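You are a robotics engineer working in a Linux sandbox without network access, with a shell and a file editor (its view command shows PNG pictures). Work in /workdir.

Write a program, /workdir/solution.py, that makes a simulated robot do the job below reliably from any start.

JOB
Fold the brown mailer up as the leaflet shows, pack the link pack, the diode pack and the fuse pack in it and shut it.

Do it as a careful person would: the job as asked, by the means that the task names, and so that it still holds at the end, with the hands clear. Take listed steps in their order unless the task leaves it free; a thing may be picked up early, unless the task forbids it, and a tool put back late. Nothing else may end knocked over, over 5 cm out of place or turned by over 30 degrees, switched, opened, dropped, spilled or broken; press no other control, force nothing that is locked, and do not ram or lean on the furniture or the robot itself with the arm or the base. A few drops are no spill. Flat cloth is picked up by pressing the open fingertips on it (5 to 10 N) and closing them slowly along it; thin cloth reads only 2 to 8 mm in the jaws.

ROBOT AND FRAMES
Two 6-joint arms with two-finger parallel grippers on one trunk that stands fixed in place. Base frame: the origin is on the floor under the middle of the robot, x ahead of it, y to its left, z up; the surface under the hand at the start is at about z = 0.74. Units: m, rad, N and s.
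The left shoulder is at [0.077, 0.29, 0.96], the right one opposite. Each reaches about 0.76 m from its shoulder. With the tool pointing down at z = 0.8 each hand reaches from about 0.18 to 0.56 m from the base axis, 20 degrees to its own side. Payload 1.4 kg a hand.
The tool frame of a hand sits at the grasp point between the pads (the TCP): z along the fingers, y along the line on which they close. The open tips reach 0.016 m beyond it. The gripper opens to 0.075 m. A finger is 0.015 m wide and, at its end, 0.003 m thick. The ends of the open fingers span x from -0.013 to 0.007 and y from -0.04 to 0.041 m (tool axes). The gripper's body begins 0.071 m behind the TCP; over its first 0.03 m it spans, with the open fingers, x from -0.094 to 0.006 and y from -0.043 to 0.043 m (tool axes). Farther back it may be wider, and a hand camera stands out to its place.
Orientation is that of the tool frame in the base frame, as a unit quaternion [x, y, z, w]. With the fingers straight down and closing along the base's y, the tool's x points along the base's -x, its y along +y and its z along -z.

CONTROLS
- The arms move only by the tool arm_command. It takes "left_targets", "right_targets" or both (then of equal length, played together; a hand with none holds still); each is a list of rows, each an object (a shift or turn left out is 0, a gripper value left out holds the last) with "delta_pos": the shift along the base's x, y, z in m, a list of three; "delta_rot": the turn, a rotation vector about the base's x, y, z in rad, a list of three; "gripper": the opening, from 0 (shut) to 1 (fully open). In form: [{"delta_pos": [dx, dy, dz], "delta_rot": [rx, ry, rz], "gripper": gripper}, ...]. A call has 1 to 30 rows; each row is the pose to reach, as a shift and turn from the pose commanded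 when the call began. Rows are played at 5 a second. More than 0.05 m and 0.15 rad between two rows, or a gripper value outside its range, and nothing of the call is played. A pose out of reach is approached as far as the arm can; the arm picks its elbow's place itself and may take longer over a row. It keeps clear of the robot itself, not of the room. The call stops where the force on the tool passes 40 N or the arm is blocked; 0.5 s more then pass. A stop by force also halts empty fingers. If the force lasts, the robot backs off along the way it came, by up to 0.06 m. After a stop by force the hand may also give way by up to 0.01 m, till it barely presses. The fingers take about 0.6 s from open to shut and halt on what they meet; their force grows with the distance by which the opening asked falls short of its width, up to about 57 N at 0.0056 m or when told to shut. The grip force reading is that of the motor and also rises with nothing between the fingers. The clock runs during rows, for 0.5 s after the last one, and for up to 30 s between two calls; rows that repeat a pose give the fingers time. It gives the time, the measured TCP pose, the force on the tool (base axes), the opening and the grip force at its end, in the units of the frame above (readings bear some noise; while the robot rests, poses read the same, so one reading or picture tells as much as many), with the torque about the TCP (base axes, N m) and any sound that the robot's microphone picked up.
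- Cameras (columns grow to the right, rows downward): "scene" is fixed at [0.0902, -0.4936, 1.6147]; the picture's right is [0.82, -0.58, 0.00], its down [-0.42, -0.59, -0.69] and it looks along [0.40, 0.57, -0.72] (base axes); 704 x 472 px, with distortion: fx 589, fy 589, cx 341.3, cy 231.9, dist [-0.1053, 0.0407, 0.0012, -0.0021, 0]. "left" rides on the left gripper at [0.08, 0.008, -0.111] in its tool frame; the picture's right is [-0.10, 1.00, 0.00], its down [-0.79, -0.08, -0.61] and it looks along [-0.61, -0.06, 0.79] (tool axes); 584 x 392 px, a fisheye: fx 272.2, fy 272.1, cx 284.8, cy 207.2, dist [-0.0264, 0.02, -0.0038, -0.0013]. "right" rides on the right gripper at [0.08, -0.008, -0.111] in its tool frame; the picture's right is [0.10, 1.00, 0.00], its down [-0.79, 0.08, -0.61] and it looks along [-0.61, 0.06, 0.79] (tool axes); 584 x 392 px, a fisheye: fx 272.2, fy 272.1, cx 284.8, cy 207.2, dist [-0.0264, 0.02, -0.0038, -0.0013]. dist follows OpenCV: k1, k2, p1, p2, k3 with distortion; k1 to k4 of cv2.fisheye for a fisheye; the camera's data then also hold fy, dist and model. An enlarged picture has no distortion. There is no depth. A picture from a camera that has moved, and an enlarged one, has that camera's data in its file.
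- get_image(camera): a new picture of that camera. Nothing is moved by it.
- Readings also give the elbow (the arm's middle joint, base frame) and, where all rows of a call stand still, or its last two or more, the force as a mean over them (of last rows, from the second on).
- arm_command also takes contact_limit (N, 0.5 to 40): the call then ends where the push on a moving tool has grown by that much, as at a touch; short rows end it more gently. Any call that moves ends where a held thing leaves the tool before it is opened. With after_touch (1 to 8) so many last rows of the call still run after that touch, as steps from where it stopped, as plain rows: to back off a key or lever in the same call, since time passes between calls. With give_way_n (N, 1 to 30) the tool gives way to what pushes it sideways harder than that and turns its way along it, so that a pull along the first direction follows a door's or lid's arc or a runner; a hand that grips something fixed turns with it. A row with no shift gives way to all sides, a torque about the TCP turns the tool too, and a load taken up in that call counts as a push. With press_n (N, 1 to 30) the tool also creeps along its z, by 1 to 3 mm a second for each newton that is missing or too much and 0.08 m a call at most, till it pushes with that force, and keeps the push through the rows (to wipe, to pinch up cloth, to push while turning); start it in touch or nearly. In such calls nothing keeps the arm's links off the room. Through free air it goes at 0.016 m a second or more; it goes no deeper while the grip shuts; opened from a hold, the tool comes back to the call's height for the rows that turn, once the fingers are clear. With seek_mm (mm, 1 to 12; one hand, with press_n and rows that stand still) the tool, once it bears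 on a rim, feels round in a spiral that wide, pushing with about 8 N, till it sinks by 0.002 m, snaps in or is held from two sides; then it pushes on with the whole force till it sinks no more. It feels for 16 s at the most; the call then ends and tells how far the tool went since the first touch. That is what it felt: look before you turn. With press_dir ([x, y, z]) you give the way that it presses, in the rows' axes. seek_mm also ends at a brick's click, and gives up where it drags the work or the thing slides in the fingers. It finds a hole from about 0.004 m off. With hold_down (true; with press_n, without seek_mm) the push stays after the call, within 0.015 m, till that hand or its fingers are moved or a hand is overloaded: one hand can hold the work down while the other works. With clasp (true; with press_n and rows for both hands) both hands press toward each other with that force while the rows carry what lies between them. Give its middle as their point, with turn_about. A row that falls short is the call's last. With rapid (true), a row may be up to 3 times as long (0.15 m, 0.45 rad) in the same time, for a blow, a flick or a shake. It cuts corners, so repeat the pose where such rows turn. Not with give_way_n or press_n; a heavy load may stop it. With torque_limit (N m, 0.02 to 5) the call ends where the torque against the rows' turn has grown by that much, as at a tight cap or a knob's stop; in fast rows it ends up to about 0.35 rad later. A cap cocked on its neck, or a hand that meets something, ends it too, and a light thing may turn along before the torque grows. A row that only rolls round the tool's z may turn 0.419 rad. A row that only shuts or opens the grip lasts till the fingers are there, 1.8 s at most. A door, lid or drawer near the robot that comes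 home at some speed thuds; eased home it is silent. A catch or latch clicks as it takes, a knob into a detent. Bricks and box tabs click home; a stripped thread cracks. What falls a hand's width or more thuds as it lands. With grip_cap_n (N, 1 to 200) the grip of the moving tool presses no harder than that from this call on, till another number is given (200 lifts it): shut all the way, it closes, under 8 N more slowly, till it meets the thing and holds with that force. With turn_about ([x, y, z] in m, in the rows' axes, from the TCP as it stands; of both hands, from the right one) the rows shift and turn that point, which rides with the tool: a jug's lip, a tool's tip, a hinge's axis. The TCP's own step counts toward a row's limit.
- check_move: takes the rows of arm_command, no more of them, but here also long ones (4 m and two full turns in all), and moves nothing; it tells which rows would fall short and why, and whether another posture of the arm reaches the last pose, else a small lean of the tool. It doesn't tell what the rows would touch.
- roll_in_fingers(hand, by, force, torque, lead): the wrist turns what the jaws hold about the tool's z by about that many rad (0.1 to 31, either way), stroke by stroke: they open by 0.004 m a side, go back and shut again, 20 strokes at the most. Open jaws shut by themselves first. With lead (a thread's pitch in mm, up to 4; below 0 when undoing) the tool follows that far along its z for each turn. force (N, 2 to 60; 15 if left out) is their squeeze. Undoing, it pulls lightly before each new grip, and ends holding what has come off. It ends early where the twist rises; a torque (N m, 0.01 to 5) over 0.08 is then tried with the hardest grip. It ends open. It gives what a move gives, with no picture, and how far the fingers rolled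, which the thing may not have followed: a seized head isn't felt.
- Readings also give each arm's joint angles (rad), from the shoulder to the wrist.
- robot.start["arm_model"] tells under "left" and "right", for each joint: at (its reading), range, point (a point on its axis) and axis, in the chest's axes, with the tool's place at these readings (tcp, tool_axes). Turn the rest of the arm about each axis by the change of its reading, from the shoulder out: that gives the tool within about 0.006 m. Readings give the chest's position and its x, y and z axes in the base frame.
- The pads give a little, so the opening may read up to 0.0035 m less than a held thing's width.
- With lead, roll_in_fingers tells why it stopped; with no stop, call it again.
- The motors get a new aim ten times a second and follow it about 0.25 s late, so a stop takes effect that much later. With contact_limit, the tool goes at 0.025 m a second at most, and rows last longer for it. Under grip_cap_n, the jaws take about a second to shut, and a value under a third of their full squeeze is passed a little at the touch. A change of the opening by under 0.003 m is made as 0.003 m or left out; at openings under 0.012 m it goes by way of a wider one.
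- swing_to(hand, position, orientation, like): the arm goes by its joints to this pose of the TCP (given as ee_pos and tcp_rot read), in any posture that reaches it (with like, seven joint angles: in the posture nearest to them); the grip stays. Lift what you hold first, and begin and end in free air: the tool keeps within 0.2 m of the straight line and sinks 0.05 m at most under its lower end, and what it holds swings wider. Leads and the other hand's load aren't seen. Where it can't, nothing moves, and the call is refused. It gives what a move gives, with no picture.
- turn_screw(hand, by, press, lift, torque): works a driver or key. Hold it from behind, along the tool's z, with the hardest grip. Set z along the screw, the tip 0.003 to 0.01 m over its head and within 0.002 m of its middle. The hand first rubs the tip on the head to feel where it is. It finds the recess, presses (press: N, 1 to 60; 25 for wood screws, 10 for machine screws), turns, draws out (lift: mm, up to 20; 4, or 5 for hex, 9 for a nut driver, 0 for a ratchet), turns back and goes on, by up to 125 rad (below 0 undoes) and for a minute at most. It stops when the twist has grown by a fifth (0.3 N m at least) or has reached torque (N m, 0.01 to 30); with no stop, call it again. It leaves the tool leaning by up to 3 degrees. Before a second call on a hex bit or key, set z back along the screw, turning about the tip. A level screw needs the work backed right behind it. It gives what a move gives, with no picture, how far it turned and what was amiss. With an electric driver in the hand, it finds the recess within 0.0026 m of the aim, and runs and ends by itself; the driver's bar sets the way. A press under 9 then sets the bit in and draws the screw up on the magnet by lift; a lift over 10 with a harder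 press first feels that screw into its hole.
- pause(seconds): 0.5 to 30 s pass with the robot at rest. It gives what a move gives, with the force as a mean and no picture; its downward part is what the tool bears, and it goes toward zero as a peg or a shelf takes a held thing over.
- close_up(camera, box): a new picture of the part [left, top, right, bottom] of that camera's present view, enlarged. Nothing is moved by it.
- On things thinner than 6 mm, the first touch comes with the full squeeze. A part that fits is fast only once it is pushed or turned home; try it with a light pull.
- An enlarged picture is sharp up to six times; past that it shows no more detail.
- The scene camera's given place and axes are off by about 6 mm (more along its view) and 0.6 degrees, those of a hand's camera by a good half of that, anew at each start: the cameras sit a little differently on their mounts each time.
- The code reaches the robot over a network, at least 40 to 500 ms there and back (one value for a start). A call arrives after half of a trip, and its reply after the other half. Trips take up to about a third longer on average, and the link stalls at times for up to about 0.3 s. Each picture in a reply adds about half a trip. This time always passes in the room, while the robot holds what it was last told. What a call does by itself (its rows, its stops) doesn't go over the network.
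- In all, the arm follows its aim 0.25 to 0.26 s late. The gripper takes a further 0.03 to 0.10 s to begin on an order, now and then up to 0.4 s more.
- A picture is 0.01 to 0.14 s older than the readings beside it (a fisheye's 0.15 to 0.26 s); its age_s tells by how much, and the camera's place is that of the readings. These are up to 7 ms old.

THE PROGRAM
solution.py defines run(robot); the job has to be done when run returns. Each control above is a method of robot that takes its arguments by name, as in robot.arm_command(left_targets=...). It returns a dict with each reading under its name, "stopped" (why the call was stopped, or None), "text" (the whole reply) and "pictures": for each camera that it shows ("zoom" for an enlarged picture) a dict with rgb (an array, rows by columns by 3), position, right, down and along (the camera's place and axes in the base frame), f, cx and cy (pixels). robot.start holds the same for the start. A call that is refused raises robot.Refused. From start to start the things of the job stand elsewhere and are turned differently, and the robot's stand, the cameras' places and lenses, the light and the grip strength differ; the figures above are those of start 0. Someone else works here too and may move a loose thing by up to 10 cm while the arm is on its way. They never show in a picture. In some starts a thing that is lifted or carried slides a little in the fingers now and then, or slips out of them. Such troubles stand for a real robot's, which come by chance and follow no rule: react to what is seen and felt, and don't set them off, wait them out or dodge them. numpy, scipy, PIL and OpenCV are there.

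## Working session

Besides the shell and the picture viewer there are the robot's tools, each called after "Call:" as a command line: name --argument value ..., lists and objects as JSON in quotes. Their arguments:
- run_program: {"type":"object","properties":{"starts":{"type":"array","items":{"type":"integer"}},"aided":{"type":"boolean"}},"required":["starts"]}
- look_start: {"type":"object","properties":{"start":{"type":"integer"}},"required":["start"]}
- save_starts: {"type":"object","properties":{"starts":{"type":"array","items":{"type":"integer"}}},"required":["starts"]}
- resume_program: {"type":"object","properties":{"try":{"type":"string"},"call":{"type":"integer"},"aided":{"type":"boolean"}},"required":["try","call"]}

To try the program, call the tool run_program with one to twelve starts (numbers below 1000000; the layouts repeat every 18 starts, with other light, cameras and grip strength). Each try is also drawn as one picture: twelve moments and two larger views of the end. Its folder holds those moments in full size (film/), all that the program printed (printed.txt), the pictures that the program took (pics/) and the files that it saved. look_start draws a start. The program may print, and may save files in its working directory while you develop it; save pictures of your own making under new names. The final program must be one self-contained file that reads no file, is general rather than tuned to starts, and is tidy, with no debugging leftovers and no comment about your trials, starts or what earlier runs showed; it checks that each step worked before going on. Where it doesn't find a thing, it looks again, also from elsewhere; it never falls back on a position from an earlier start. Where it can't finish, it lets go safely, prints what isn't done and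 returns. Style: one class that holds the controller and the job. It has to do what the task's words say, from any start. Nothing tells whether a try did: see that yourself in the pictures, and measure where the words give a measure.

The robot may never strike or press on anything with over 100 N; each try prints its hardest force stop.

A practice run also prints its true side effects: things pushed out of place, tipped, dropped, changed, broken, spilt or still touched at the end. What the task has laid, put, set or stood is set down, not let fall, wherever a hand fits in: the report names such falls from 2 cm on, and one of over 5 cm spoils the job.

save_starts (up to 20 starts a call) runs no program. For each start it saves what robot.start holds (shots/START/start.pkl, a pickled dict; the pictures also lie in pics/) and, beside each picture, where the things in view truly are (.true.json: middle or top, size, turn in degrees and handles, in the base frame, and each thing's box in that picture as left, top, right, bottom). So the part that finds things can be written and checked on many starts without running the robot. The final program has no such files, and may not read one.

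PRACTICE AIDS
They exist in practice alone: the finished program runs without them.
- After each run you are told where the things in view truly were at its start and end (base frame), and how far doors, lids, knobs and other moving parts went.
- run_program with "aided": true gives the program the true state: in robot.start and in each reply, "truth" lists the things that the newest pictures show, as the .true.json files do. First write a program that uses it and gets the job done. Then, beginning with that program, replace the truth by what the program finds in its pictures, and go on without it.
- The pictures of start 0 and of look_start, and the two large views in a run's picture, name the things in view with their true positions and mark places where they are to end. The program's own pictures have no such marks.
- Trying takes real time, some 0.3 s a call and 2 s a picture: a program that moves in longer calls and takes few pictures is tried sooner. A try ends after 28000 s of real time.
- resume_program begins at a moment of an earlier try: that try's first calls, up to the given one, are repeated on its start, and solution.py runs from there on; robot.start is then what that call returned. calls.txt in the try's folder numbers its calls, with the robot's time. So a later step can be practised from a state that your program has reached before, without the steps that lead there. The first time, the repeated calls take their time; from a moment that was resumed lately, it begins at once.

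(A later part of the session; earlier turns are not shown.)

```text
truly, parts that move: brown mailer left back ear turns from 90 (shut) to 0 (open) degrees: 0 at the start, 0 to 154.1 on the way, 89.5 at the end; brown mailer left outer wall turns from 90 (shut) to 0 (open) degrees: -0 at the start, -0.1 to 90.4 on the way, 89.6 at the end; brown mailer left wall top turns from 90 (shut) to 0 (open) degrees: 0 at the start, -0.6 to 87 on the way, 86.2 at the end; brown mailer left inner wall turns from 90 (shut) to 0 (open) degrees: 0 at the start, 0 to 136.9 on the way, 93.2 at the end; brown mailer left lid wing turns from 90 (shut) to 0 (open) degrees: 0 at the start, -0.8 to 142.4 on the way, 89.1 at the end; brown mailer left front ear turns from 90 (shut) to 0 (open) degrees: -0 at the start, -27.9 to 150 on the way, 89.5 at the end; brown mailer back wall turns from 90 (shut) to 0 (open) degrees: -0 at the start, -0.1 to 92.4 on the way, 91.2 at the end; brown mailer right front ear turns from 90 (shut) to 0 (open) degrees: -0 at the start, -27.9 to 150.3 on the way, 89.5 at the end
END shut the lid 355 736  box(-2,1)1 lfe=90 lo=90 lt=86 li=93 lw=89 rfe=90 rbe=90 ro=90 rt=90 ri=90 rw=89

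start 41: the program ran to its end; ended at 854 s after 411 calls; force stops 0; side effects: none; picture: runs/077_start41/film.png
truly, at the start (base frame, m): brown mailer middle [0.335, 0.168, 0.741], turned -119.0 degrees; link pack middle [0.397, -0.195, 0.748], turned 27.0 degrees; brown mailer inside top [0.338, 0.166, 0.743], turned -119.0 degrees; diode pack middle [0.577, -0.182, 0.748], turned 30.0 degrees; fuse pack middle [0.563, 0.372, 0.748], turned 45.0 degrees; two-stud strip middle [0.26, -0.355, 0.745], turned -5.0 degrees; brown mailer front wall middle [0.257, 0.211, 0.741], turned to 0.0 degrees (shut 90.0, open 0.0); orange riser middle [0.35, -0.35, 0.745], turned -86.0 degrees; three-stud strip middle [0.3, -0.3, 0.745], turned 1.0 degrees; brown mailer right front ear middle [0.197, 0.102, 0.741], turned to -0.0 degrees (shut 90.0, open 0.0); brown mailer right outer wall middle [0.269, 0.049, 0.741], turned to -0.0 degrees (shut 90.0, open 0.0); brown mailer back wall middle [0.413, 0.125, 0.741], turned to -0.0 degrees (shut 90.0, open 0.0); brown mailer left front ear middle [0.319, 0.32, 0.741], turned to -0.0 degrees (shut 90.0, open 0.0); orange riser middle [0.44, -0.34, 0.745], turned -95.0 degrees; four-stud strip middle [0.28, -0.25, 0.745], turned -3.0 degrees; brown mailer right wall top middle [0.251, 0.018, 0.741], turned to 0.0 degrees (shut 90.0, open 0.0)
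truly, at the end (base frame, m): brown mailer middle [0.401, 0.102, 0.741], turned -103.0 degrees; link pack middle [0.401, 0.047, 0.751], turned -10.0 degrees; brown mailer inside top [0.405, 0.101, 0.743], turned -103.0 degrees; diode pack middle [0.414, 0.099, 0.751], turned -13.0 degrees; fuse pack middle [0.427, 0.151, 0.751], turned -13.0 degrees; brown mailer right lid wing middle [0.418, -0.021, 0.86], turned to 1.1 degrees (shut 90.0, open 0.0); brown mailer right wall top middle [0.379, 0.004, 0.807], turned to 83.8 degrees (shut 90.0, open 0.0); brown mailer left wall top middle [0.423, 0.2, 0.806], turned to 90.9 degrees (shut 90.0, open 0.0); brown mailer left lid wing middle [0.469, 0.206, 0.86], turned to 0.1 degrees (shut 90.0, open 0.0); brown mailer right outer wall middle [0.379, 0.001, 0.774], turned to 89.6 degrees (shut 90.0, open 0.0); brown mailer right inner wall middle [0.38, 0.008, 0.775], turned to 95.5 degrees (shut 90.0, open 0.0); brown mailer left outer wall middle [0.424, 0.203, 0.774], turned to 89.6 degrees (shut 90.0, open 0.0); brown mailer left inner wall middle [0.423, 0.196, 0.774], turned to 88.5 degrees (shut 90.0, open 0.0); four-stud strip middle [0.28, -0.25, 0.745], turned -3.0 degrees; brown mailer tuck flap middle [0.414, 0.099, 0.936], turned to 19.7 degrees (shut 90.0, open 0.0); brown mailer front wall middle [0.346, 0.114, 0.774], turned to 90.0 degrees (shut 90.0, open 0.0)
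truly, parts that move: brown mailer front wall turns from 90 (shut) to 0 (open) degrees: 0 at the start, 0 to 145.8 on the way, 90 at the end; brown mailer right front ear turns from 90 (shut) to 0 (open) degrees: -0 at the start, -25.9 to 150.7 on the way, 89.5 at the end; brown mailer right outer wall turns from 90 (shut) to 0 (open) degrees: -0 at the start, -0.1 to 90.5 on the way, 89.6 at the end; brown mailer back wall turns from 90 (shut) to 0 (open) degrees: -0 at the start, -0.1 to 91.4 on the way, 89.7 at the end; brown mailer left front ear turns from 90 (shut) to 0 (open) degrees: -0 at the start, -25.9 to 146.8 on the way, 89.5 at the end; brown mailer right wall top turns from 90 (shut) to 0 (open) degrees: 0 at the start, -0.7 to 84.5 on the way, 83.8 at the end; brown mailer right inner wall turns from 90 (shut) to 0 (open) degrees: 0 at the start, 0 to 136.3 on the way, 95.5 at the end; brown mailer right back ear turns from 90 (shut) to 0 (open) degrees: 0 at the start, -0.1 to 154 on the way, 89.5 at the end
Setback: stopped in row 28 (right hand): the arm was blocked; the commanded pose is now the measured one
Setback: stopped in row 28 (right hand): the arm was blocked; the commanded pose is now the measured one
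Stopped: the mailer was not recognised. Not done: fold the tuck flap, fold the right wing, fold the left wing, shut the lid
END fold the tuck flap 411 854  box(9,6)-12 lfe=90 lbe=90 lo=90 lt=91 li=88 ro=90 rt=84 ri=96 rw=1

start 42: the program ran to its end; ended at 608 s after 288 calls; force stops 0; side effects: mailer left inner is still touched; picture: runs/077_start42/film.png
truly, at the start (base frame, m): brown mailer middle [0.436, 0.152, 0.741], turned -88.0 degrees; link pack middle [0.569, -0.149, 0.748], turned 9.0 degrees; brown mailer inside top [0.44, 0.152, 0.743], turned -88.0 degrees; diode pack middle [0.621, -0.052, 0.748], turned -139.0 degrees; fuse pack middle [0.551, 0.445, 0.748], turned -116.0 degrees; two-stud strip middle [0.36, -0.305, 0.745], turned -5.0 degrees; brown mailer left front ear middle [0.344, 0.274, 0.741], turned to -0.0 degrees (shut 90.0, open 0.0); beige fuse middle [0.415, -0.615, 0.745], turned -2.0 degrees; orange riser middle [0.45, -0.3, 0.745], turned -86.0 degrees; three-stud strip middle [0.4, -0.25, 0.745], turned 1.0 degrees; brown mailer front wall middle [0.347, 0.149, 0.741], turned to 0.0 degrees (shut 90.0, open 0.0); brown mailer left outer wall middle [0.431, 0.287, 0.741], turned to -0.0 degrees (shut 90.0, open 0.0); blue switch middle [0.407, -0.67, 0.753], slid to 0.0 (shut 0.0, open 0.006); brown mailer left wall top middle [0.43, 0.323, 0.741], turned to 0.0 degrees (shut 90.0, open 0.0); blue switch module middle [0.41, -0.67, 0.745], turned 3.0 degrees; brown mailer left inner wall middle [0.429, 0.359, 0.741], turned to 0.0 degrees (shut 90.0, open 0.0)
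truly, at the end (base frame, m): brown mailer middle [0.224, 0.062, 0.737], turned -90.0 degrees; link pack middle [0.604, -0.173, 0.748], turned 10.0 degrees; brown mailer inside top [0.228, 0.062, 0.739], turned -90.0 degrees; diode pack middle [0.478, -0.185, 0.748], turned -139.0 degrees; fuse pack middle [0.551, 0.445, 0.748], turned -116.0 degrees; brown mailer right lid wing middle [0.306, -0.053, 0.858], turned to 8.3 degrees (shut 90.0, open 0.0); brown mailer left lid wing middle [0.31, 0.178, 0.858], turned to -1.1 degrees (shut 90.0, open 0.0); brown mailer right back ear middle [0.273, -0.039, 0.786], turned to 86.4 degrees (shut 90.0, open 0.0); four-stud strip middle [0.38, -0.2, 0.745], turned -3.0 degrees; brown mailer left inner wall middle [0.215, 0.229, 0.793], turned to 75.8 degrees (shut 90.0, open 0.0); brown mailer left back ear middle [0.273, 0.164, 0.786], turned to 86.9 degrees (shut 90.0, open 0.0); brown mailer lid middle [0.309, 0.062, 0.858], turned to 30.6 degrees (shut 90.0, open 0.0); brown mailer right inner wall middle [0.222, -0.143, 0.749], turned to 21.5 degrees (shut 90.0, open 0.0); brown mailer tuck flap middle [0.306, 0.062, 0.942], turned to 0.4 degrees (shut 90.0, open 0.0); brown mailer left wall top middle [0.22, 0.23, 0.761], turned to 1.2 degrees (shut 90.0, open 0.0); brown mailer right wall top middle [0.224, -0.11, 0.738], turned to -0.2 degrees (shut 90.0, open 0.0)
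truly, parts that move: brown mailer left front ear turns from 90 (shut) to 0 (open) degrees: -0 at the start, -18.9 to 149.9 on the way, 86.3 at the end; brown mailer front wall turns from 90 (shut) to 0 (open) degrees: 0 at the start, 0 to 143.3 on the way, 91.8 at the end; brown mailer left outer wall turns from 90 (shut) to 0 (open) degrees: -0 at the start, -1.5 to 53.5 on the way, 20.1 at the end; blue switch slides from 0 (shut) to 6 (open) mm: 0 at the start, 0 to 0 on the way, 0 at the end; brown mailer left wall top turns from 90 (shut) to 0 (open) degrees: 0 at the start, -4.6 to 14.1 on the way, 1.2 at the end; brown mailer left inner wall turns from 90 (shut) to 0 (open) degrees: 0 at the start, 0 to 142.6 on the way, 75.8 at the end; brown mailer right front ear turns from 90 (shut) to 0 (open) degrees: -0 at the start, -18.9 to 149.2 on the way, 85.9 at the end; brown mailer right inner wall turns from 90 (shut) to 0 (open) degrees: 0 at the start, 0 to 50.2 on the way, 21.5 at the end
Setback: the left inner did not stay folded
Setback: the inner wall did not come down inside the ears
Setback: the inner wall did not come down inside the ears
Setback: the hold on the mailer was lost
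Setback: the mailer was not recognised
Stopped: the mailer was not recognised. Not done: roll in the left side, roll in the right side, pack the link pack, pack the diode pack, pack the fuse pack, fold the tuck flap, fold the right wing, fold the left wing, shut the lid
END roll in the left side 288 608  box(10,5)3 tilt9 lid=31 lbe=87 lt=1 li=76 lw=-1 rbe=86 ri=22 rw=8

start 43: the program ran to its end; ended at 1092 s after 491 calls; force stops 1, the hardest at 40 N; side effects: none; picture: runs/077_start43/film.png
truly, at the start (base frame, m): brown mailer middle [0.43, 0.164, 0.741], turned -76.0 degrees; link pack middle [0.488, -0.142, 0.748], turned 161.0 degrees; brown mailer inside top [0.434, 0.165, 0.743], turned -76.0 degrees; diode pack middle [0.692, -0.064, 0.748], turned 170.0 degrees; fuse pack middle [0.656, 0.393, 0.748], turned -175.0 degrees; two-stud strip middle [0.41, -0.305, 0.745], turned -5.0 degrees; brown mailer left front ear middle [0.315, 0.264, 0.741], turned to -0.0 degrees (shut 90.0, open 0.0); brown mailer left outer wall middle [0.397, 0.296, 0.741], turned to -0.0 degrees (shut 90.0, open 0.0); brown mailer left wall top middle [0.388, 0.331, 0.741], turned to 0.0 degrees (shut 90.0, open 0.0); brown mailer front wall middle [0.344, 0.143, 0.741], turned to 0.0 degrees (shut 90.0, open 0.0); brown mailer left inner wall middle [0.38, 0.365, 0.741], turned to 0.0 degrees (shut 90.0, open 0.0); three-stud strip middle [0.45, -0.25, 0.745], turned 1.0 degrees; orange riser middle [0.5, -0.3, 0.745], turned -86.0 degrees; brown mailer left back ear middle [0.485, 0.307, 0.741], turned to 0.0 degrees (shut 90.0, open 0.0); four-stud strip middle [0.43, -0.2, 0.745], turned -3.0 degrees; beige fuse middle [0.465, -0.615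, 0.745], turned -2.0 degrees
truly, at the end (base frame, m): brown mailer right wall top middle [0.397, -0.018, 0.806], turned to 90.9 degrees (shut 90.0, open 0.0); brown mailer left wall top middle [0.386, 0.182, 0.807], turned to 88.5 degrees (shut 90.0, open 0.0); brown mailer right outer wall middle [0.397, -0.021, 0.774], turned to 89.6 degrees (shut 90.0, open 0.0); brown mailer right lid wing middle [0.397, -0.01, 0.78], turned to 90.7 degrees (shut 90.0, open 0.0); brown mailer right inner wall middle [0.397, -0.014, 0.774], turned to 88.4 degrees (shut 90.0, open 0.0); brown mailer left outer wall middle [0.386, 0.185, 0.774], turned to 89.6 degrees (shut 90.0, open 0.0); brown mailer left inner wall middle [0.386, 0.178, 0.775], turned to 90.8 degrees (shut 90.0, open 0.0); brown mailer left lid wing middle [0.388, 0.174, 0.78], turned to 90.8 degrees (shut 90.0, open 0.0); four-stud strip middle [0.43, -0.2, 0.745], turned -3.0 degrees; three-stud strip middle [0.45, -0.25, 0.745], turned 1.0 degrees; brown mailer lid middle [0.392, 0.082, 0.804], turned to 91.3 degrees (shut 90.0, open 0.0); brown mailer front wall middle [0.335, 0.079, 0.774], turned to 89.2 degrees (shut 90.0, open 0.0); brown mailer tuck flap middle [0.338, 0.079, 0.773], turned to 88.3 degrees (shut 90.0, open 0.0); two-stud strip middle [0.41, -0.305, 0.745], turned -5.0 degrees; orange riser middle [0.5, -0.3, 0.745], turned -86.0 degrees; five-stud strip middle [0.602, -0.214, 0.745], turned -1.0 degrees
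truly, parts that move: brown mailer left front ear turns from 90 (shut) to 0 (open) degrees: -0 at the start, -25.6 to 150.4 on the way, 89.5 at the end; brown mailer left outer wall turns from 90 (shut) to 0 (open) degrees: -0 at the start, -0.1 to 90.4 on the way, 89.6 at the end; brown mailer left wall top turns from 90 (shut) to 0 (open) degrees: 0 at the start, -0.1 to 90.9 on the way, 88.5 at the end; brown mailer front wall turns from 90 (shut) to 0 (open) degrees: 0 at the start, 0 to 145.7 on the way, 89.2 at the end; brown mailer left inner wall turns from 90 (shut) to 0 (open) degrees: 0 at the start, -0.1 to 136.2 on the way, 90.8 at the end; brown mailer left back ear turns from 90 (shut) to 0 (open) degrees: 0 at the start, 0 to 151.4 on the way, 89.5 at the end; brown mailer right front ear turns from 90 (shut) to 0 (open) degrees: -0 at the start, -25.6 to 150.2 on the way, 89.5 at the end; brown mailer right inner wall turns from 90 (shut) to 0 (open) degrees: 0 at the start, 0 to 138.3 on the way, 88.4 at the end
Setback: the right back ear did not stay folded
Setback: the right top did not stay folded
Setback: stopped in row 2 (right hand): the force on the tool passed its limit at 40 N (the readings are from after the stop); the commanded pose is now the measured one
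Setback: the right wing did not stay folded
Setback: the left wing did not stay folded
END shut the lid 491 1091  box(-1,-1)-0 lfe=90 lo=90 lt=88 li=91 lw=91 rfe=90 rbe=90 ro=90 rt=91 ri=88 rw=91

start 44: the program ran to its end; ended at 656 s after 344 calls; force stops 0; side effects: none; picture: runs/077_start44/film.png
truly, at the start (base frame, m): brown mailer middle [0.271, 0.025, 0.741], turned -75.0 degrees; link pack middle [0.402, -0.242, 0.748], turned 46.0 degrees; brown mailer inside top [0.275, 0.026, 0.743], turned -75.0 degrees; diode pack middle [0.564, -0.249, 0.748], turned 40.0 degrees; fuse pack middle [0.508, 0.243, 0.748], turned 64.0 degrees; brown mailer left back ear middle [0.324, 0.168, 0.741], turned to 0.0 degrees (shut 90.0, open 0.0); brown mailer left outer wall middle [0.237, 0.157, 0.741], turned to -0.0 degrees (shut 90.0, open 0.0); brown mailer back wall middle [0.357, 0.048, 0.741], turned to -0.0 degrees (shut 90.0, open 0.0); brown mailer left wall top middle [0.228, 0.191, 0.741], turned to 0.0 degrees (shut 90.0, open 0.0); brown mailer left lid wing middle [0.413, 0.182, 0.741], turned to 0.0 degrees (shut 90.0, open 0.0); brown mailer left inner wall middle [0.219, 0.226, 0.741], turned to 0.0 degrees (shut 90.0, open 0.0); brown mailer lid middle [0.442, 0.07, 0.741], turned to -0.0 degrees (shut 90.0, open 0.0); brown mailer left front ear middle [0.155, 0.124, 0.741], turned to -0.0 degrees (shut 90.0, open 0.0); brown mailer front wall middle [0.185, 0.003, 0.741], turned to 0.0 degrees (shut 90.0, open 0.0); two-stud strip middle [0.26, -0.455, 0.745], turned -5.0 degrees; three-stud strip middle [0.3, -0.4, 0.745], turned 1.0 degrees
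truly, at the end (base frame, m): brown mailer middle [0.364, 0.06, 0.741], turned -92.0 degrees; link pack middle [0.405, -0.281, 0.748], turned 46.0 degrees; brown mailer inside top [0.368, 0.06, 0.743], turned -92.0 degrees; diode pack middle [0.564, -0.249, 0.748], turned 40.0 degrees; fuse pack middle [0.51, 0.259, 0.748], turned 65.0 degrees; brown mailer right inner wall middle [0.359, -0.105, 0.796], turned to 80.5 degrees (shut 90.0, open 0.0); brown mailer left lid wing middle [0.425, 0.175, 0.862], turned to -0.7 degrees (shut 90.0, open 0.0); brown mailer right lid wing middle [0.413, -0.057, 0.862], turned to 10.2 degrees (shut 90.0, open 0.0); brown mailer left wall top middle [0.367, 0.16, 0.807], turned to 89.1 degrees (shut 90.0, open 0.0); brown mailer right wall top middle [0.359, -0.108, 0.764], turned to 1.2 degrees (shut 90.0, open 0.0); brown mailer left outer wall middle [0.367, 0.164, 0.774], turned to 89.6 degrees (shut 90.0, open 0.0); brown mailer left front ear middle [0.336, 0.161, 0.773], turned to 89.5 degrees (shut 90.0, open 0.0); brown mailer left inner wall middle [0.367, 0.157, 0.775], turned to 90.2 degrees (shut 90.0, open 0.0); brown mailer right outer wall middle [0.36, -0.074, 0.752], turned to 19.0 degrees (shut 90.0, open 0.0); brown mailer right front ear middle [0.33, -0.041, 0.773], turned to 83.8 degrees (shut 90.0, open 0.0); brown mailer right back ear middle [0.393, -0.041, 0.773], turned to 89.3 degrees (shut 90.0, open 0.0)
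truly, parts that move: brown mailer left back ear turns from 90 (shut) to 0 (open) degrees: 0 at the start, -0.1 to 150.8 on the way, 89.5 at the end; brown mailer left outer wall turns from 90 (shut) to 0 (open) degrees: -0 at the start, -0.1 to 90.4 on the way, 89.6 at the end; brown mailer back wall turns from 90 (shut) to 0 (open) degrees: -0 at the start, -0.1 to 93.5 on the way, 91.2 at the end; brown mailer left wall top turns from 90 (shut) to 0 (open) degrees: 0 at the start, 0 to 91.3 on the way, 89.1 at the end; brown mailer left lid wing turns from 90 (shut) to 0 (open) degrees: 0 at the start, -1.1 to 9.3 on the way, -0.7 at the end; brown mailer left inner wall turns from 90 (shut) to 0 (open) degrees: 0 at the start, 0 to 134.2 on the way, 90.2 at the end; brown mailer lid turns from 90 (shut) to 0 (open) degrees: -0 at the start, -3.9 to 11.3 on the way, -0.5 at the end; brown mailer left front ear turns from 90 (shut) to 0 (open) degrees: -0 at the start, -25.3 to 149.9 on the way, 89.5 at the end
Setback: the inner wall did not come down inside the ears
Setback: the inner wall did not come down inside the ears
Setback: the inner wall did not come down inside the ears
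Setback: the inner wall did not come down inside the ears
Stopped: the inner wall did not come down inside the ears. Not done: roll in the right side, pack the link pack, pack the diode pack, pack the fuse pack, fold the tuck flap, fold the right wing, fold the left wing, shut the lid
END roll in the right side 344 656  box(-8,-15)-0 lfe=90 lbe=90 lo=90 lt=89 li=90 lw=-1 rfe=84 ro=19 rt=1 ri=80 rw=10

start 45: the program ran to its end; ended at 859 s after 382 calls; force stops 0; side effects: none; picture: runs/077_start45/film.png
truly, at the start (base frame, m): brown mailer middle [0.305, -0.007, 0.741], turned -77.0 degrees; link pack middle [0.496, -0.179, 0.748], turned -75.0 degrees; brown mailer inside top [0.309, -0.006, 0.743], turned -77.0 degrees; diode pack middle [0.628, -0.31, 0.748], turned 2.0 degrees; fuse pack middle [0.57, 0.209, 0.748], turned 96.0 degrees; brown mailer left outer wall middle [0.275, 0.125, 0.741], turned to -0.0 degrees (shut 90.0, open 0.0); brown mailer left back ear middle [0.362, 0.135, 0.741], turned to 0.0 degrees (shut 90.0, open 0.0); brown mailer left wall top middle [0.266, 0.16, 0.741], turned to 0.0 degrees (shut 90.0, open 0.0); brown mailer left inner wall middle [0.259, 0.195, 0.741], turned to 0.0 degrees (shut 90.0, open 0.0); brown mailer left front ear middle [0.192, 0.095, 0.741], turned to -0.0 degrees (shut 90.0, open 0.0); brown mailer back wall middle [0.392, 0.013, 0.741], turned to -0.0 degrees (shut 90.0, open 0.0); brown mailer right inner wall middle [0.352, -0.209, 0.741], turned to 0.0 degrees (shut 90.0, open 0.0); brown mailer right wall top middle [0.344, -0.174, 0.741], turned to 0.0 degrees (shut 90.0, open 0.0); brown mailer left lid wing middle [0.451, 0.146, 0.741], turned to 0.0 degrees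 (shut 90.0, open 0.0); brown mailer right outer wall middle [0.336, -0.14, 0.741], turned to -0.0 degrees (shut 90.0, open 0.0); brown mailer front wall middle [0.219, -0.027, 0.741], turned to -0.0 degrees (shut 90.0, open 0.0)
truly, at the end (base frame, m): brown mailer right wall top middle [0.398, -0.053, 0.807], turned to 84.9 degrees (shut 90.0, open 0.0); brown mailer left wall top middle [0.375, 0.147, 0.807], turned to 87.5 degrees (shut 90.0, open 0.0); brown mailer right outer wall middle [0.398, -0.056, 0.774], turned to 89.6 degrees (shut 90.0, open 0.0); brown mailer left outer wall middle [0.375, 0.15, 0.774], turned to 89.6 degrees (shut 90.0, open 0.0); brown mailer right lid wing middle [0.398, -0.044, 0.78], turned to 90.1 degrees (shut 90.0, open 0.0); brown mailer right inner wall middle [0.398, -0.049, 0.775], turned to 94.5 degrees (shut 90.0, open 0.0); brown mailer left lid wing middle [0.377, 0.139, 0.78], turned to 89.1 degrees (shut 90.0, open 0.0); brown mailer left inner wall middle [0.376, 0.143, 0.775], turned to 91.9 degrees (shut 90.0, open 0.0); brown mailer lid middle [0.387, 0.047, 0.804], turned to 91.3 degrees (shut 90.0, open 0.0); brown mailer front wall middle [0.33, 0.041, 0.774], turned to 89.2 degrees (shut 90.0, open 0.0); brown mailer tuck flap middle [0.333, 0.041, 0.773], turned to 88.4 degrees (shut 90.0, open 0.0); four-stud strip middle [0.33, -0.35, 0.745], turned -3.0 degrees; three-stud strip middle [0.35, -0.4, 0.745], turned 1.0 degrees; five-stud strip middle [0.5, -0.365, 0.745], turned 2.0 degrees; orange riser middle [0.4, -0.45, 0.745], turned -86.0 degrees; two-stud strip middle [0.31, -0.455, 0.745], turned -5.0 degrees
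truly, parts that move: brown mailer left outer wall turns from 90 (shut) to 0 (open) degrees: -0 at the start, -0.1 to 90.4 on the way, 89.6 at the end; brown mailer left back ear turns from 90 (shut) to 0 (open) degrees: 0 at the start, -0.1 to 157.2 on the way, 89.5 at the end; brown mailer left wall top turns from 90 (shut) to 0 (open) degrees: 0 at the start, -0.1 to 88.7 on the way, 87.5 at the end; brown mailer left inner wall turns from 90 (shut) to 0 (open) degrees: 0 at the start, 0 to 136.4 on the way, 91.9 at the end; brown mailer left front ear turns from 90 (shut) to 0 (open) degrees: -0 at the start, -27.7 to 150.7 on the way, 89.5 at the end; brown mailer back wall turns from 90 (shut) to 0 (open) degrees: -0 at the start, -0.1 to 91.2 on the way, 91.1 at the end; brown mailer right inner wall turns from 90 (shut) to 0 (open) degrees: 0 at the start, 0 to 135.9 on the way, 94.5 at the end; brown mailer right wall top turns from 90 (shut) to 0 (open) degrees: 0 at the start, -1 to 85.6 on the way, 84.9 at the end
END shut the lid 382 858  box(-0,-0)-1 lfe=90 lbe=90 lo=90 lt=88 li=92 lw=89 rfe=90 ro=90 rt=85 ri=94 rw=90

start 46: the program ran to its end; ended at 829 s after 395 calls; force stops 0; side effects: none; picture: runs/077_start46/film.png
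truly, at the start (base frame, m): brown mailer middle [0.427, 0.051, 0.741], turned -66.0 degrees; link pack middle [0.385, -0.208, 0.748], turned -173.0 degrees; brown mailer inside top [0.431, 0.053, 0.743], turned -66.0 degrees; diode pack middle [0.512, -0.267, 0.748], turned 168.0 degrees; fuse pack middle [0.494, 0.328, 0.748], turned -160.0 degrees; brown mailer left outer wall middle [0.371, 0.175, 0.741], turned to -0.0 degrees (shut 90.0, open 0.0); brown mailer left wall top middle [0.357, 0.208, 0.741], turned to 0.0 degrees (shut 90.0, open 0.0); brown mailer left inner wall middle [0.342, 0.24, 0.741], turned to 0.0 degrees (shut 90.0, open 0.0); brown mailer left front ear middle [0.296, 0.129, 0.741], turned to -0.0 degrees (shut 90.0, open 0.0); brown mailer left back ear middle [0.456, 0.201, 0.741], turned to 0.0 degrees (shut 90.0, open 0.0); two-stud strip middle [0.36, -0.455, 0.745], turned -5.0 degrees; brown mailer front wall middle [0.346, 0.015, 0.741], turned to 0.0 degrees (shut 90.0, open 0.0); brown mailer back wall middle [0.508, 0.087, 0.741], turned to -0.0 degrees (shut 90.0, open 0.0); brown mailer left lid wing middle [0.541, 0.229, 0.741], turned to 0.0 degrees (shut 90.0, open 0.0); three-stud strip middle [0.4, -0.4, 0.745], turned 1.0 degrees; four-stud strip middle [0.38, -0.35, 0.745], turned -3.0 degrees
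truly, at the end (base frame, m): brown mailer right wall top middle [0.375, -0.058, 0.807], turned to 87.7 degrees (shut 90.0, open 0.0); brown mailer left wall top middle [0.385, 0.142, 0.807], turned to 89.7 degrees (shut 90.0, open 0.0); brown mailer right outer wall middle [0.375, -0.061, 0.774], turned to 89.6 degrees (shut 90.0, open 0.0); brown mailer right lid wing middle [0.377, -0.05, 0.78], turned to 89.1 degrees (shut 90.0, open 0.0); brown mailer right inner wall middle [0.375, -0.054, 0.775], turned to 91.6 degrees (shut 90.0, open 0.0); brown mailer left outer wall middle [0.385, 0.146, 0.774], turned to 89.6 degrees (shut 90.0, open 0.0); brown mailer left lid wing middle [0.385, 0.135, 0.78], turned to 89.1 degrees (shut 90.0, open 0.0); brown mailer left inner wall middle [0.385, 0.139, 0.775], turned to 89.7 degrees (shut 90.0, open 0.0); brown mailer lid middle [0.38, 0.042, 0.804], turned to 91.2 degrees (shut 90.0, open 0.0); brown mailer front wall middle [0.323, 0.045, 0.774], turned to 89.2 degrees (shut 90.0, open 0.0); brown mailer tuck flap middle [0.326, 0.045, 0.773], turned to 88.4 degrees (shut 90.0, open 0.0); four-stud strip middle [0.38, -0.35, 0.745], turned -3.0 degrees; three-stud strip middle [0.4, -0.4, 0.745], turned 1.0 degrees; five-stud strip middle [0.55, -0.365, 0.745], turned 2.0 degrees; two-stud strip middle [0.36, -0.455, 0.745], turned -5.0 degrees; orange riser middle [0.45, -0.45, 0.745], turned -86.0 degrees
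truly, parts that move: brown mailer left outer wall turns from 90 (shut) to 0 (open) degrees: -0 at the start, -0.1 to 90.4 on the way, 89.6 at the end; brown mailer left wall top turns from 90 (shut) to 0 (open) degrees: 0 at the start, -0.6 to 90.8 on the way, 89.7 at the end; brown mailer left inner wall turns from 90 (shut) to 0 (open) degrees: 0 at the start, 0 to 137 on the way, 89.7 at the end; brown mailer left front ear turns from 90 (shut) to 0 (open) degrees: -0 at the start, -27.3 to 149.9 on the way, 89.5 at the end; brown mailer left back ear turns from 90 (shut) to 0 (open) degrees: 0 at the start, 0 to 149 on the way, 89.5 at the end; brown mailer front wall turns from 90 (shut) to 0 (open) degrees: 0 at the start, 0 to 146.3 on the way, 89.2 at the end; brown mailer back wall turns from 90 (shut) to 0 (open) degrees: -0 at the start, -0.2 to 91.8 on the way, 91.2 at the end; brown mailer left lid wing turns from 90 (shut) to 0 (open) degrees: 0 at the start, -1.5 to 141.3 on the way, 89.1 at the end
Setback: the front did not stay folded
Setback: the front did not stay folded
Setback: the front did not stay folded
END shut the lid 395 828  box(-0,-0)-0 lfe=90 lo=90 lt=90 li=90 lw=89 rfe=90 rbe=90 ro=90 rt=88 ri=92 rw=89

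start 49: the program ran to its end; ended at 656 s after 325 calls; force stops 0; side effects: none; picture: runs/077_start49/film.png
truly, at the start (base frame, m): brown mailer middle [0.413, 0.042, 0.741], turned -102.0 degrees; link pack middle [0.526, -0.263, 0.748], turned 15.0 degrees; brown mailer inside top [0.417, 0.041, 0.743], turned -102.0 degrees; diode pack middle [0.66, -0.188, 0.748], turned 40.0 degrees; fuse pack middle [0.656, 0.285, 0.748], turned -26.0 degrees; brown mailer front wall middle [0.326, 0.061, 0.741], turned to 0.0 degrees (shut 90.0, open 0.0); two-stud strip middle [0.36, -0.455, 0.745], turned -5.0 degrees; brown mailer left front ear middle [0.354, 0.183, 0.741], turned to -0.0 degrees (shut 90.0, open 0.0); brown mailer left outer wall middle [0.442, 0.175, 0.741], turned to -0.0 degrees (shut 90.0, open 0.0); three-stud strip middle [0.4, -0.4, 0.745], turned 1.0 degrees; orange riser middle [0.45, -0.45, 0.745], turned -86.0 degrees; brown mailer left wall top middle [0.45, 0.21, 0.741], turned to 0.0 degrees (shut 90.0, open 0.0); brown mailer right front ear middle [0.3, -0.061, 0.741], turned to -0.0 degrees (shut 90.0, open 0.0); four-stud strip middle [0.38, -0.35, 0.745], turned -3.0 degrees; brown mailer left inner wall middle [0.457, 0.244, 0.741], turned to 0.0 degrees (shut 90.0, open 0.0); brown mailer back wall middle [0.5, 0.023, 0.741], turned to -0.0 degrees (shut 90.0, open 0.0)
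truly, at the end (base frame, m): brown mailer middle [0.392, 0.043, 0.741], turned -89.0 degrees; link pack middle [0.526, -0.263, 0.748], turned 15.0 degrees; brown mailer inside top [0.396, 0.044, 0.743], turned -89.0 degrees; diode pack middle [0.628, -0.243, 0.748], turned 40.0 degrees; fuse pack middle [0.656, 0.285, 0.748], turned -26.0 degrees; brown mailer right inner wall middle [0.395, -0.105, 0.814], turned to 74.3 degrees (shut 90.0, open 0.0); brown mailer right wall top middle [0.395, -0.115, 0.783], turned to 1.4 degrees (shut 90.0, open 0.0); brown mailer right lid wing middle [0.45, -0.071, 0.862], turned to 4.9 degrees (shut 90.0, open 0.0); brown mailer left lid wing middle [0.448, 0.161, 0.862], turned to -0.4 degrees (shut 90.0, open 0.0); brown mailer right outer wall middle [0.395, -0.086, 0.761], turned to 37.1 degrees (shut 90.0, open 0.0); brown mailer right front ear middle [0.362, -0.058, 0.773], turned to 86.9 degrees (shut 90.0, open 0.0); brown mailer left wall top middle [0.39, 0.144, 0.807], turned to 87.0 degrees (shut 90.0, open 0.0); brown mailer right back ear middle [0.426, -0.058, 0.773], turned to 85.6 degrees (shut 90.0, open 0.0); brown mailer left outer wall middle [0.39, 0.147, 0.774], turned to 89.6 degrees (shut 90.0, open 0.0); brown mailer left front ear middle [0.358, 0.143, 0.773], turned to 89.5 degrees (shut 90.0, open 0.0); brown mailer left inner wall middle [0.39, 0.14, 0.775], turned to 92.3 degrees (shut 90.0, open 0.0)
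truly, parts that move: brown mailer front wall turns from 90 (shut) to 0 (open) degrees: 0 at the start, 0 to 145.4 on the way, 89 at the end; brown mailer left front ear turns from 90 (shut) to 0 (open) degrees: -0 at the start, -24.5 to 150.2 on the way, 89.5 at the end; brown mailer left outer wall turns from 90 (shut) to 0 (open) degrees: -0 at the start, -0.1 to 90.4 on the way, 89.6 at the end; brown mailer left wall top turns from 90 (shut) to 0 (open) degrees: 0 at the start, -0.6 to 88.4 on the way, 87 at the end; brown mailer right front ear turns from 90 (shut) to 0 (open) degrees: -0 at the start, -24.5 to 150.5 on the way, 86.9 at the end; brown mailer left inner wall turns from 90 (shut) to 0 (open) degrees: 0 at the start, 0 to 134.5 on the way, 92.3 at the end; brown mailer back wall turns from 90 (shut) to 0 (open) degrees: -0 at the start, -0.1 to 91.3 on the way, 89.8 at the end; brown mailer right wall top turns from 90 (shut) to 0 (open) degrees: 0 at the start, -1.9 to 12.5 on the way, 1.4 at the end
Setback: the left inner did not stay folded
Setback: the inner wall did not come down inside the ears
Setback: the inner wall did not come down inside the ears
Setback: the inner wall did not come down inside the ears
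Setback: the inner wall did not come down inside the ears
Stopped: the inner wall did not come down inside the ears. Not done: roll in the right side, pack the link pack, pack the diode pack, pack the fuse pack, fold the tuck flap, fold the right wing, fold the left wing, shut the lid
END roll in the right side 325 656  box(-9,-12)-2 lfe=90 lo=90 lt=87 li=92 rfe=87 rbe=86 ro=37 rt=1 ri=74 rw=5

start 52: the program ran to its end; ended at 832 s after 412 calls; force stops 0; side effects: none; picture: runs/077_start52/film.png
truly, at the start (base frame, m): brown mailer middle [0.376, 0.082, 0.741], turned -103.0 degrees; link pack middle [0.329, -0.274, 0.748], turned 164.0 degrees; brown mailer inside top [0.38, 0.081, 0.743], turned -103.0 degrees; diode pack middle [0.473, -0.193, 0.748], turned 22.0 degrees; fuse pack middle [0.615, 0.227, 0.748], turned 175.0 degrees; two-stud strip middle [0.31, -0.455, 0.745], turned -5.0 degrees; brown mailer front wall middle [0.29, 0.102, 0.741], turned to 0.0 degrees (shut 90.0, open 0.0); three-stud strip middle [0.35, -0.4, 0.745], turned 1.0 degrees; four-stud strip middle [0.33, -0.35, 0.745], turned -3.0 degrees; orange riser middle [0.4, -0.45, 0.745], turned -86.0 degrees; brown mailer left front ear middle [0.32, 0.223, 0.741], turned to -0.0 degrees (shut 90.0, open 0.0); brown mailer left outer wall middle [0.407, 0.214, 0.741], turned to -0.0 degrees (shut 90.0, open 0.0); brown mailer right front ear middle [0.263, -0.02, 0.741], turned to -0.0 degrees (shut 90.0, open 0.0); brown mailer back wall middle [0.463, 0.061, 0.741], turned to -0.0 degrees (shut 90.0, open 0.0); brown mailer right outer wall middle [0.345, -0.051, 0.741], turned to -0.0 degrees (shut 90.0, open 0.0); brown mailer left wall top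 middle [0.416, 0.249, 0.741], turned to 0.0 degrees (shut 90.0, open 0.0)
truly, at the end (base frame, m): brown mailer left wall top middle [0.387, 0.157, 0.807], turned to 89.2 degrees (shut 90.0, open 0.0); brown mailer right wall top middle [0.397, -0.043, 0.807], turned to 83.7 degrees (shut 90.0, open 0.0); brown mailer left outer wall middle [0.387, 0.16, 0.774], turned to 89.6 degrees (shut 90.0, open 0.0); brown mailer left lid wing middle [0.389, 0.149, 0.78], turned to 89.1 degrees (shut 90.0, open 0.0); brown mailer left inner wall middle [0.388, 0.153, 0.775], turned to 90.1 degrees (shut 90.0, open 0.0); brown mailer right outer wall middle [0.397, -0.046, 0.774], turned to 89.6 degrees (shut 90.0, open 0.0); brown mailer right lid wing middle [0.398, -0.035, 0.78], turned to 89.1 degrees (shut 90.0, open 0.0); brown mailer right inner wall middle [0.397, -0.039, 0.775], turned to 95.7 degrees (shut 90.0, open 0.0); brown mailer lid middle [0.392, 0.057, 0.804], turned to 91.2 degrees (shut 90.0, open 0.0); four-stud strip middle [0.33, -0.35, 0.745], turned -3.0 degrees; brown mailer front wall middle [0.335, 0.054, 0.774], turned to 89.2 degrees (shut 90.0, open 0.0); brown mailer tuck flap middle [0.338, 0.054, 0.773], turned to 88.4 degrees (shut 90.0, open 0.0); three-stud strip middle [0.35, -0.4, 0.745], turned 1.0 degrees; five-stud strip middle [0.5, -0.365, 0.745], turned 2.0 degrees; orange riser middle [0.4, -0.45, 0.745], turned -86.0 degrees; two-stud strip middle [0.31, -0.455, 0.745], turned -5.0 degrees
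truly, parts that move: brown mailer front wall turns from 90 (shut) to 0 (open) degrees: 0 at the start, 0 to 145.1 on the way, 89.2 at the end; brown mailer left front ear turns from 90 (shut) to 0 (open) degrees: -0 at the start, -23.9 to 150 on the way, 89.5 at the end; brown mailer left outer wall turns from 90 (shut) to 0 (open) degrees: -0 at the start, -0.1 to 90.4 on the way, 89.6 at the end; brown mailer right front ear turns from 90 (shut) to 0 (open) degrees: -0 at the start, -23.9 to 148.6 on the way, 89.5 at the end; brown mailer back wall turns from 90 (shut) to 0 (open) degrees: -0 at the start, -0.1 to 92.4 on the way, 91.2 at the end; brown mailer right outer wall turns from 90 (shut) to 0 (open) degrees: -0 at the start, -0.1 to 90.4 on the way, 89.6 at the end; brown mailer left wall top turns from 90 (shut) to 0 (open) degrees: 0 at the start, -0.1 to 90.9 on the way, 89.2 at the end; brown mailer right inner wall turns from 90 (shut) to 0 (open) degrees: 0 at the start, 0 to 137 on the way, 95.7 at the end
END shut the lid 412 831  box(-0,-1)0 lid=91 lfe=90 lbe=90 lo=90 lt=89 li=90 lw=89 rfe=90 ro=90 rt=84 ri=96 rw=89

start 53: the program ran to its end; ended at 1064 s after 487 calls; force stops 1, the hardest at 40 N; side effects: none; picture: runs/077_start53/film.png
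truly, at the start (base frame, m): brown mailer middle [0.392, 0.054, 0.741], turned -126.0 degrees; link pack middle [0.3, -0.24, 0.748], turned -41.0 degrees; brown mailer inside top [0.395, 0.051, 0.743], turned -126.0 degrees; diode pack middle [0.494, -0.282, 0.748], turned 77.0 degrees; fuse pack middle [0.655, 0.283, 0.748], turned -61.0 degrees; brown mailer right inner wall middle [0.271, -0.114, 0.741], turned to 0.0 degrees (shut 90.0, open 0.0); brown mailer right wall top middle [0.292, -0.086, 0.741], turned to 0.0 degrees (shut 90.0, open 0.0); brown mailer right outer wall middle [0.313, -0.057, 0.741], turned to -0.0 degrees (shut 90.0, open 0.0); brown mailer front wall middle [0.32, 0.106, 0.741], turned to 0.0 degrees (shut 90.0, open 0.0); brown mailer right front ear middle [0.248, 0.003, 0.741], turned to -0.0 degrees (shut 90.0, open 0.0); brown mailer right back ear middle [0.39, -0.099, 0.741], turned to 0.0 degrees (shut 90.0, open 0.0); brown mailer right lid wing middle [0.468, -0.144, 0.741], turned to 0.0 degrees (shut 90.0, open 0.0); four-stud strip middle [0.33, -0.35, 0.745], turned -3.0 degrees; brown mailer left front ear middle [0.394, 0.206, 0.741], turned to -0.0 degrees (shut 90.0, open 0.0); brown mailer back wall middle [0.464, 0.002, 0.741], turned to -0.0 degrees (shut 90.0, open 0.0); three-stud strip middle [0.35, -0.4, 0.745], turned 1.0 degrees
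truly, at the end (base frame, m): brown mailer right wall top middle [0.385, -0.051, 0.807], turned to 90.3 degrees (shut 90.0, open 0.0); brown mailer left wall top middle [0.379, 0.149, 0.807], turned to 88.4 degrees (shut 90.0, open 0.0); brown mailer right outer wall middle [0.386, -0.055, 0.774], turned to 89.6 degrees (shut 90.0, open 0.0); brown mailer right inner wall middle [0.385, -0.048, 0.774], turned to 89.0 degrees (shut 90.0, open 0.0); brown mailer right lid wing middle [0.386, -0.042, 0.78], turned to 93.6 degrees (shut 90.0, open 0.0); brown mailer left outer wall middle [0.379, 0.152, 0.774], turned to 89.6 degrees (shut 90.0, open 0.0); brown mailer left lid wing middle [0.381, 0.141, 0.78], turned to 89.1 degrees (shut 90.0, open 0.0); brown mailer left inner wall middle [0.379, 0.145, 0.775], turned to 91.0 degrees (shut 90.0, open 0.0); brown mailer lid middle [0.383, 0.049, 0.804], turned to 91.2 degrees (shut 90.0, open 0.0); brown mailer front wall middle [0.325, 0.047, 0.774], turned to 89.2 degrees (shut 90.0, open 0.0); four-stud strip middle [0.33, -0.35, 0.745], turned -3.0 degrees; three-stud strip middle [0.35, -0.4, 0.745], turned 1.0 degrees; five-stud strip middle [0.5, -0.365, 0.745], turned 2.0 degrees; two-stud strip middle [0.31, -0.455, 0.745], turned -5.0 degrees; orange riser middle [0.4, -0.45, 0.745], turned -86.0 degrees; orange riser middle [0.49, -0.44, 0.745], turned -95.0 degrees
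truly, parts that move: brown mailer right inner wall turns from 90 (shut) to 0 (open) degrees: 0 at the start, 0 to 137.7 on the way, 89 at the end; brown mailer right wall top turns from 90 (shut) to 0 (open) degrees: 0 at the start, -0.3 to 91.3 on the way, 90.3 at the end; brown mailer right outer wall turns from 90 (shut) to 0 (open) degrees: -0 at the start, -0.1 to 90.4 on the way, 89.6 at the end; brown mailer front wall turns from 90 (shut) to 0 (open) degrees: 0 at the start, 0 to 146.9 on the way, 89.2 at the end; brown mailer right front ear turns from 90 (shut) to 0 (open) degrees: -0 at the start, -27.9 to 150 on the way, 89.5 at the end; brown mailer right back ear turns from 90 (shut) to 0 (open) degrees: 0 at the start, 0 to 168.9 on the way, 89.5 at the end; brown mailer right lid wing turns from 90 (shut) to 0 (open) degrees: 0 at the start, 0 to 165 on the way, 93.6 at the end; brown mailer left front ear turns from 90 (shut) to 0 (open) degrees: -0 at the start, -27.9 to 150.7 on the way, 89.5 at the end
Setback: stopped in row 4 (right hand): the force on the tool passed its limit at 40 N (the readings are from after the stop); the commanded pose is now the measured one
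Setback: the right top did not stay folded
Setback: the tuck did not stay folded
Setback: the left wing did not stay folded
END shut the lid 487 1063  box(-2,-2)0 lfe=90 lo=90 lt=88 li=91 lw=89 rfe=90 rbe=90 ro=90 rt=90 ri=89 rw=94
```

```bash
cd /workdir; python3 dev/lg.py 077_start44 13 13 | cut -c1-165 | head -42; for s in 36 37 39 41 43 45 46 49 52 53; do echo -n "$s: "; python3 dev/lg.py 077_start$s 13 13 all > /dev/null; awk '/^== 13/{on=1} /^== 14/{on=0} on' runs/077_start$s/log.txt | grep " release R\| push_flap R" | sed -n '1p;2p;5p' | grep -o "R([-0-9,]*)e([-0-9,]*)\| rw=[-0-9]*\| ro=[0-9]*" | tr '\n' ' '; echo; done
```

```text
== 13 roll in the right side call 223 t 427
224 grip_from_side L(57,140,183)e(-0,2,-4)g55f[-7,-2,0]
225 grip_from_side L(55,84,104)e(-2,1,-2)g55f[2,1,2]
226 grip L(54,84,102)e(-3,1,-5)g2.3f[0,1,4] box(-2,-3)1
227 take_hold L(52,84,99)e(-7,1,-8)g2.3f[-2,-1,18] R(56,84,105)e(2,-1,4)g2.2f[6,0,0] box(-3,-2)0 lw=-1
228 release R(53,162,182)e(-3,2,-3)g35f[1,1,-4] lid=-3 rw=6
LOC v44 [ 0.386  0.043 -0.605] 0.1s 0.98 off(-1,0)-0.9 lo=90/93 rw=6/3
231 steady L(54,87,100)e(-5,4,-7)g2.2f[8,3,13] box(-1,0)-1
232 grip_front R(-64,64,97)e(-7,2,-7)g34f[-4,4,0]
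233 grip_front R(-64,64,37)e(-7,2,-7)g34f[0,0,3]
234 grip R(-62,62,38)e(-5,0,-6)g2.4f[1,1,4] box(-2,0)-1 lw=1
235 shift_tray R(-47,66,38)e(-7,5,-6)g2.4f[-9,3,3] L(66,87,102)e(-9,2,-5)g2.2f[-4,-2,4] box(9,0)0 front=91
236 steady L(51,85,100)e(-9,2,-7)g2.2f[7,0,14] box(-5,-2)-1
237 release R(-65,66,115)e(-4,-0,-2)g35f[1,1,-3] rfe=83
LOC v45 [0.395 0.044 0.173] 0.1s 0.97 off(0,-0)-0.7 lo=90/93 rw=6/3
241 steady L(54,87,100)e(-5,4,-7)g2.2f[7,3,13] box(0,-0)-1
242 steady L(55,87,100)e(-4,4,-7)g2.2f[7,2,13]
243 push_flap R(5,238,51)e(3,-1,-3)g0.0f[-5,-1,1]
244 push_flap R(2,242,2)e(-1,-2,-2)g0.0f[1,-1,3]
245 push_flap R(10,160,87)e(-5,17,-12)g19f[5,6,-1] rfe=86 ro=38 rt=13 ri=52
246 steady L(54,88,100)e(-5,5,-7)g2.2f[6,3,14]
247 push_flap R(25,112,75)e(4,9,-6)g75f[-5,7,4] box(-1,7)0 rt=10 ri=77
248 steady L(55,94,100)e(-4,11,-7)g2.2f[6,5,14] ro=40 ri=71
249 push_flap R(26,89,64)e(5,3,-5)g48f[0,1,5] ro=23 ri=127
250 push_flap R(24,83,55)e(3,-3,-3)g42f[-3,3,4] ri=137
251 lock_side R(23,80,41)e(2,-11,0)g27f[-2,4,2] box(-1,6)0 ro=14 rt=3 ri=116
252 lock_side R(26,84,33)e(5,-11,2)g15f[-3,5,2] ro=18 rt=1 ri=83
253 lock_side R(26,94,27)e(5,-6,1)g2.6f[-3,3,1] rbe=89 ri=76
RECOVER the inner wall did not come down inside the ears
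254 steady L(54,93,100)e(-5,10,-7)g2.2f[4,4,14]
255 withdraw R(4,92,119)e(6,-3,4)g24f[1,1,-3]
LOC v46 [0.392 0.049 0.78 ] 0.2s 0.94 off(1,1)-0.3 lid=-2/-6 lo=90/93 rt=1/37! ri=76/46!
259 steady L(56,88,100)e(-3,5,-7)g2.2f[6,-1,13] box(1,1)-0 lid=-1
260 fold_back_ear R(77,177,61)e(-2,4,-3)g0.0f[-7,-1,1]
261 fold_back_ear R(88,129,15)e(-1,1,1)g0.0f[-6,1,2]
263 fold_back_ear R(76,98,37)e(40,30,21)g0.0f[-5,17,10] box(-11,20)-3 tilt2 lid=2 lw=6 ro=34 rt=6 ri=119 rw=12
264 fold_back_ear R(27,173,80)e(3,3,3)g0.0f[-1,-2,-4] box(-14,20)-4 ro=21 ri=70 rw=8
LOC v47 [ 0.379  0.067 -2.119] 0.3s 0.98 off(0,1)-0.4 lo=90/93 lw=6/3 rt=-0/35! ri=70/41!
267 steady L(58,88,99)e(-1,5,-8)g2.2f[-2,-2,20] box(1,0)-0 back=88 lw=1
268 steady L(58,88,99)e(-1,5,-8)g2.2f[-2,-1,18] box(0,0)-0
269 push_flap R(9,204,110)e(-3,5,-4)g0.0f[-1,-1,3]
270 push_flap R(5,205,57)e(-8,6,-7)g0.0f[0,0,3] rfe=84
36: R(53,163,180)e(-4,4,-7)  rw=5 R(-60,69,114)e(-1,2,-3)  rw=5 R(-0,245,51)e(-3,7,-5) 
37: R(53,163,182)e(-3,5,-5)  rw=2 R(-4,243,45)e(-6,5,-9)  ro=1 R(13,97,77)e(-8,-6,-4)  ro=86  rw=1 
39: R(51,163,181)e(-4,4,-5)  rw=5 R(-2,243,46)e(-5,4,-7) R(11,98,76)e(-10,-5,-5)  ro=81  rw=3 
41: R(55,161,182)e(-0,3,-3)  rw=1 R(-58,67,121)e(-1,1,1)  rw=1 R(11,141,103)e(-4,-2,4)  ro=54  rw=1 
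43: R(54,159,187)e(-0,0,-1)  rw=-1 R(-53,65,124)e(3,0,2)  rw=-1 R(10,141,101)e(-4,-2,1)  ro=58  rw=-1 
45: R(53,162,179)e(-2,3,-4)  rw=4 R(-61,68,118)e(-2,2,-2)  rw=4 R(9,141,101)e(-6,-2,1)  ro=55  rw=4 
46: R(56,161,183)e(-3,1,-3)  rw=4 R(-58,68,116)e(-1,3,-2)  rw=4 R(7,142,98)e(-8,-1,-1)  ro=56  rw=4 
49: R(56,161,183)e(-0,0,-2)  rw=6 R(-60,67,116)e(-1,0,-2)  rw=6 R(11,158,90)e(-4,15,-9)  ro=40  rw=6 
52: R(49,161,184)e(-4,2,-1)  rw=6 R(-62,68,117)e(-2,1,-1)  rw=6 R(9,161,87)e(-6,18,-12)  ro=40  rw=6 
53: R(53,167,185)e(-0,3,-1)  rw=6 R(-58,64,122)e(2,-1,1)  rw=6 R(-1,242,52)e(-3,4,-3) 
```

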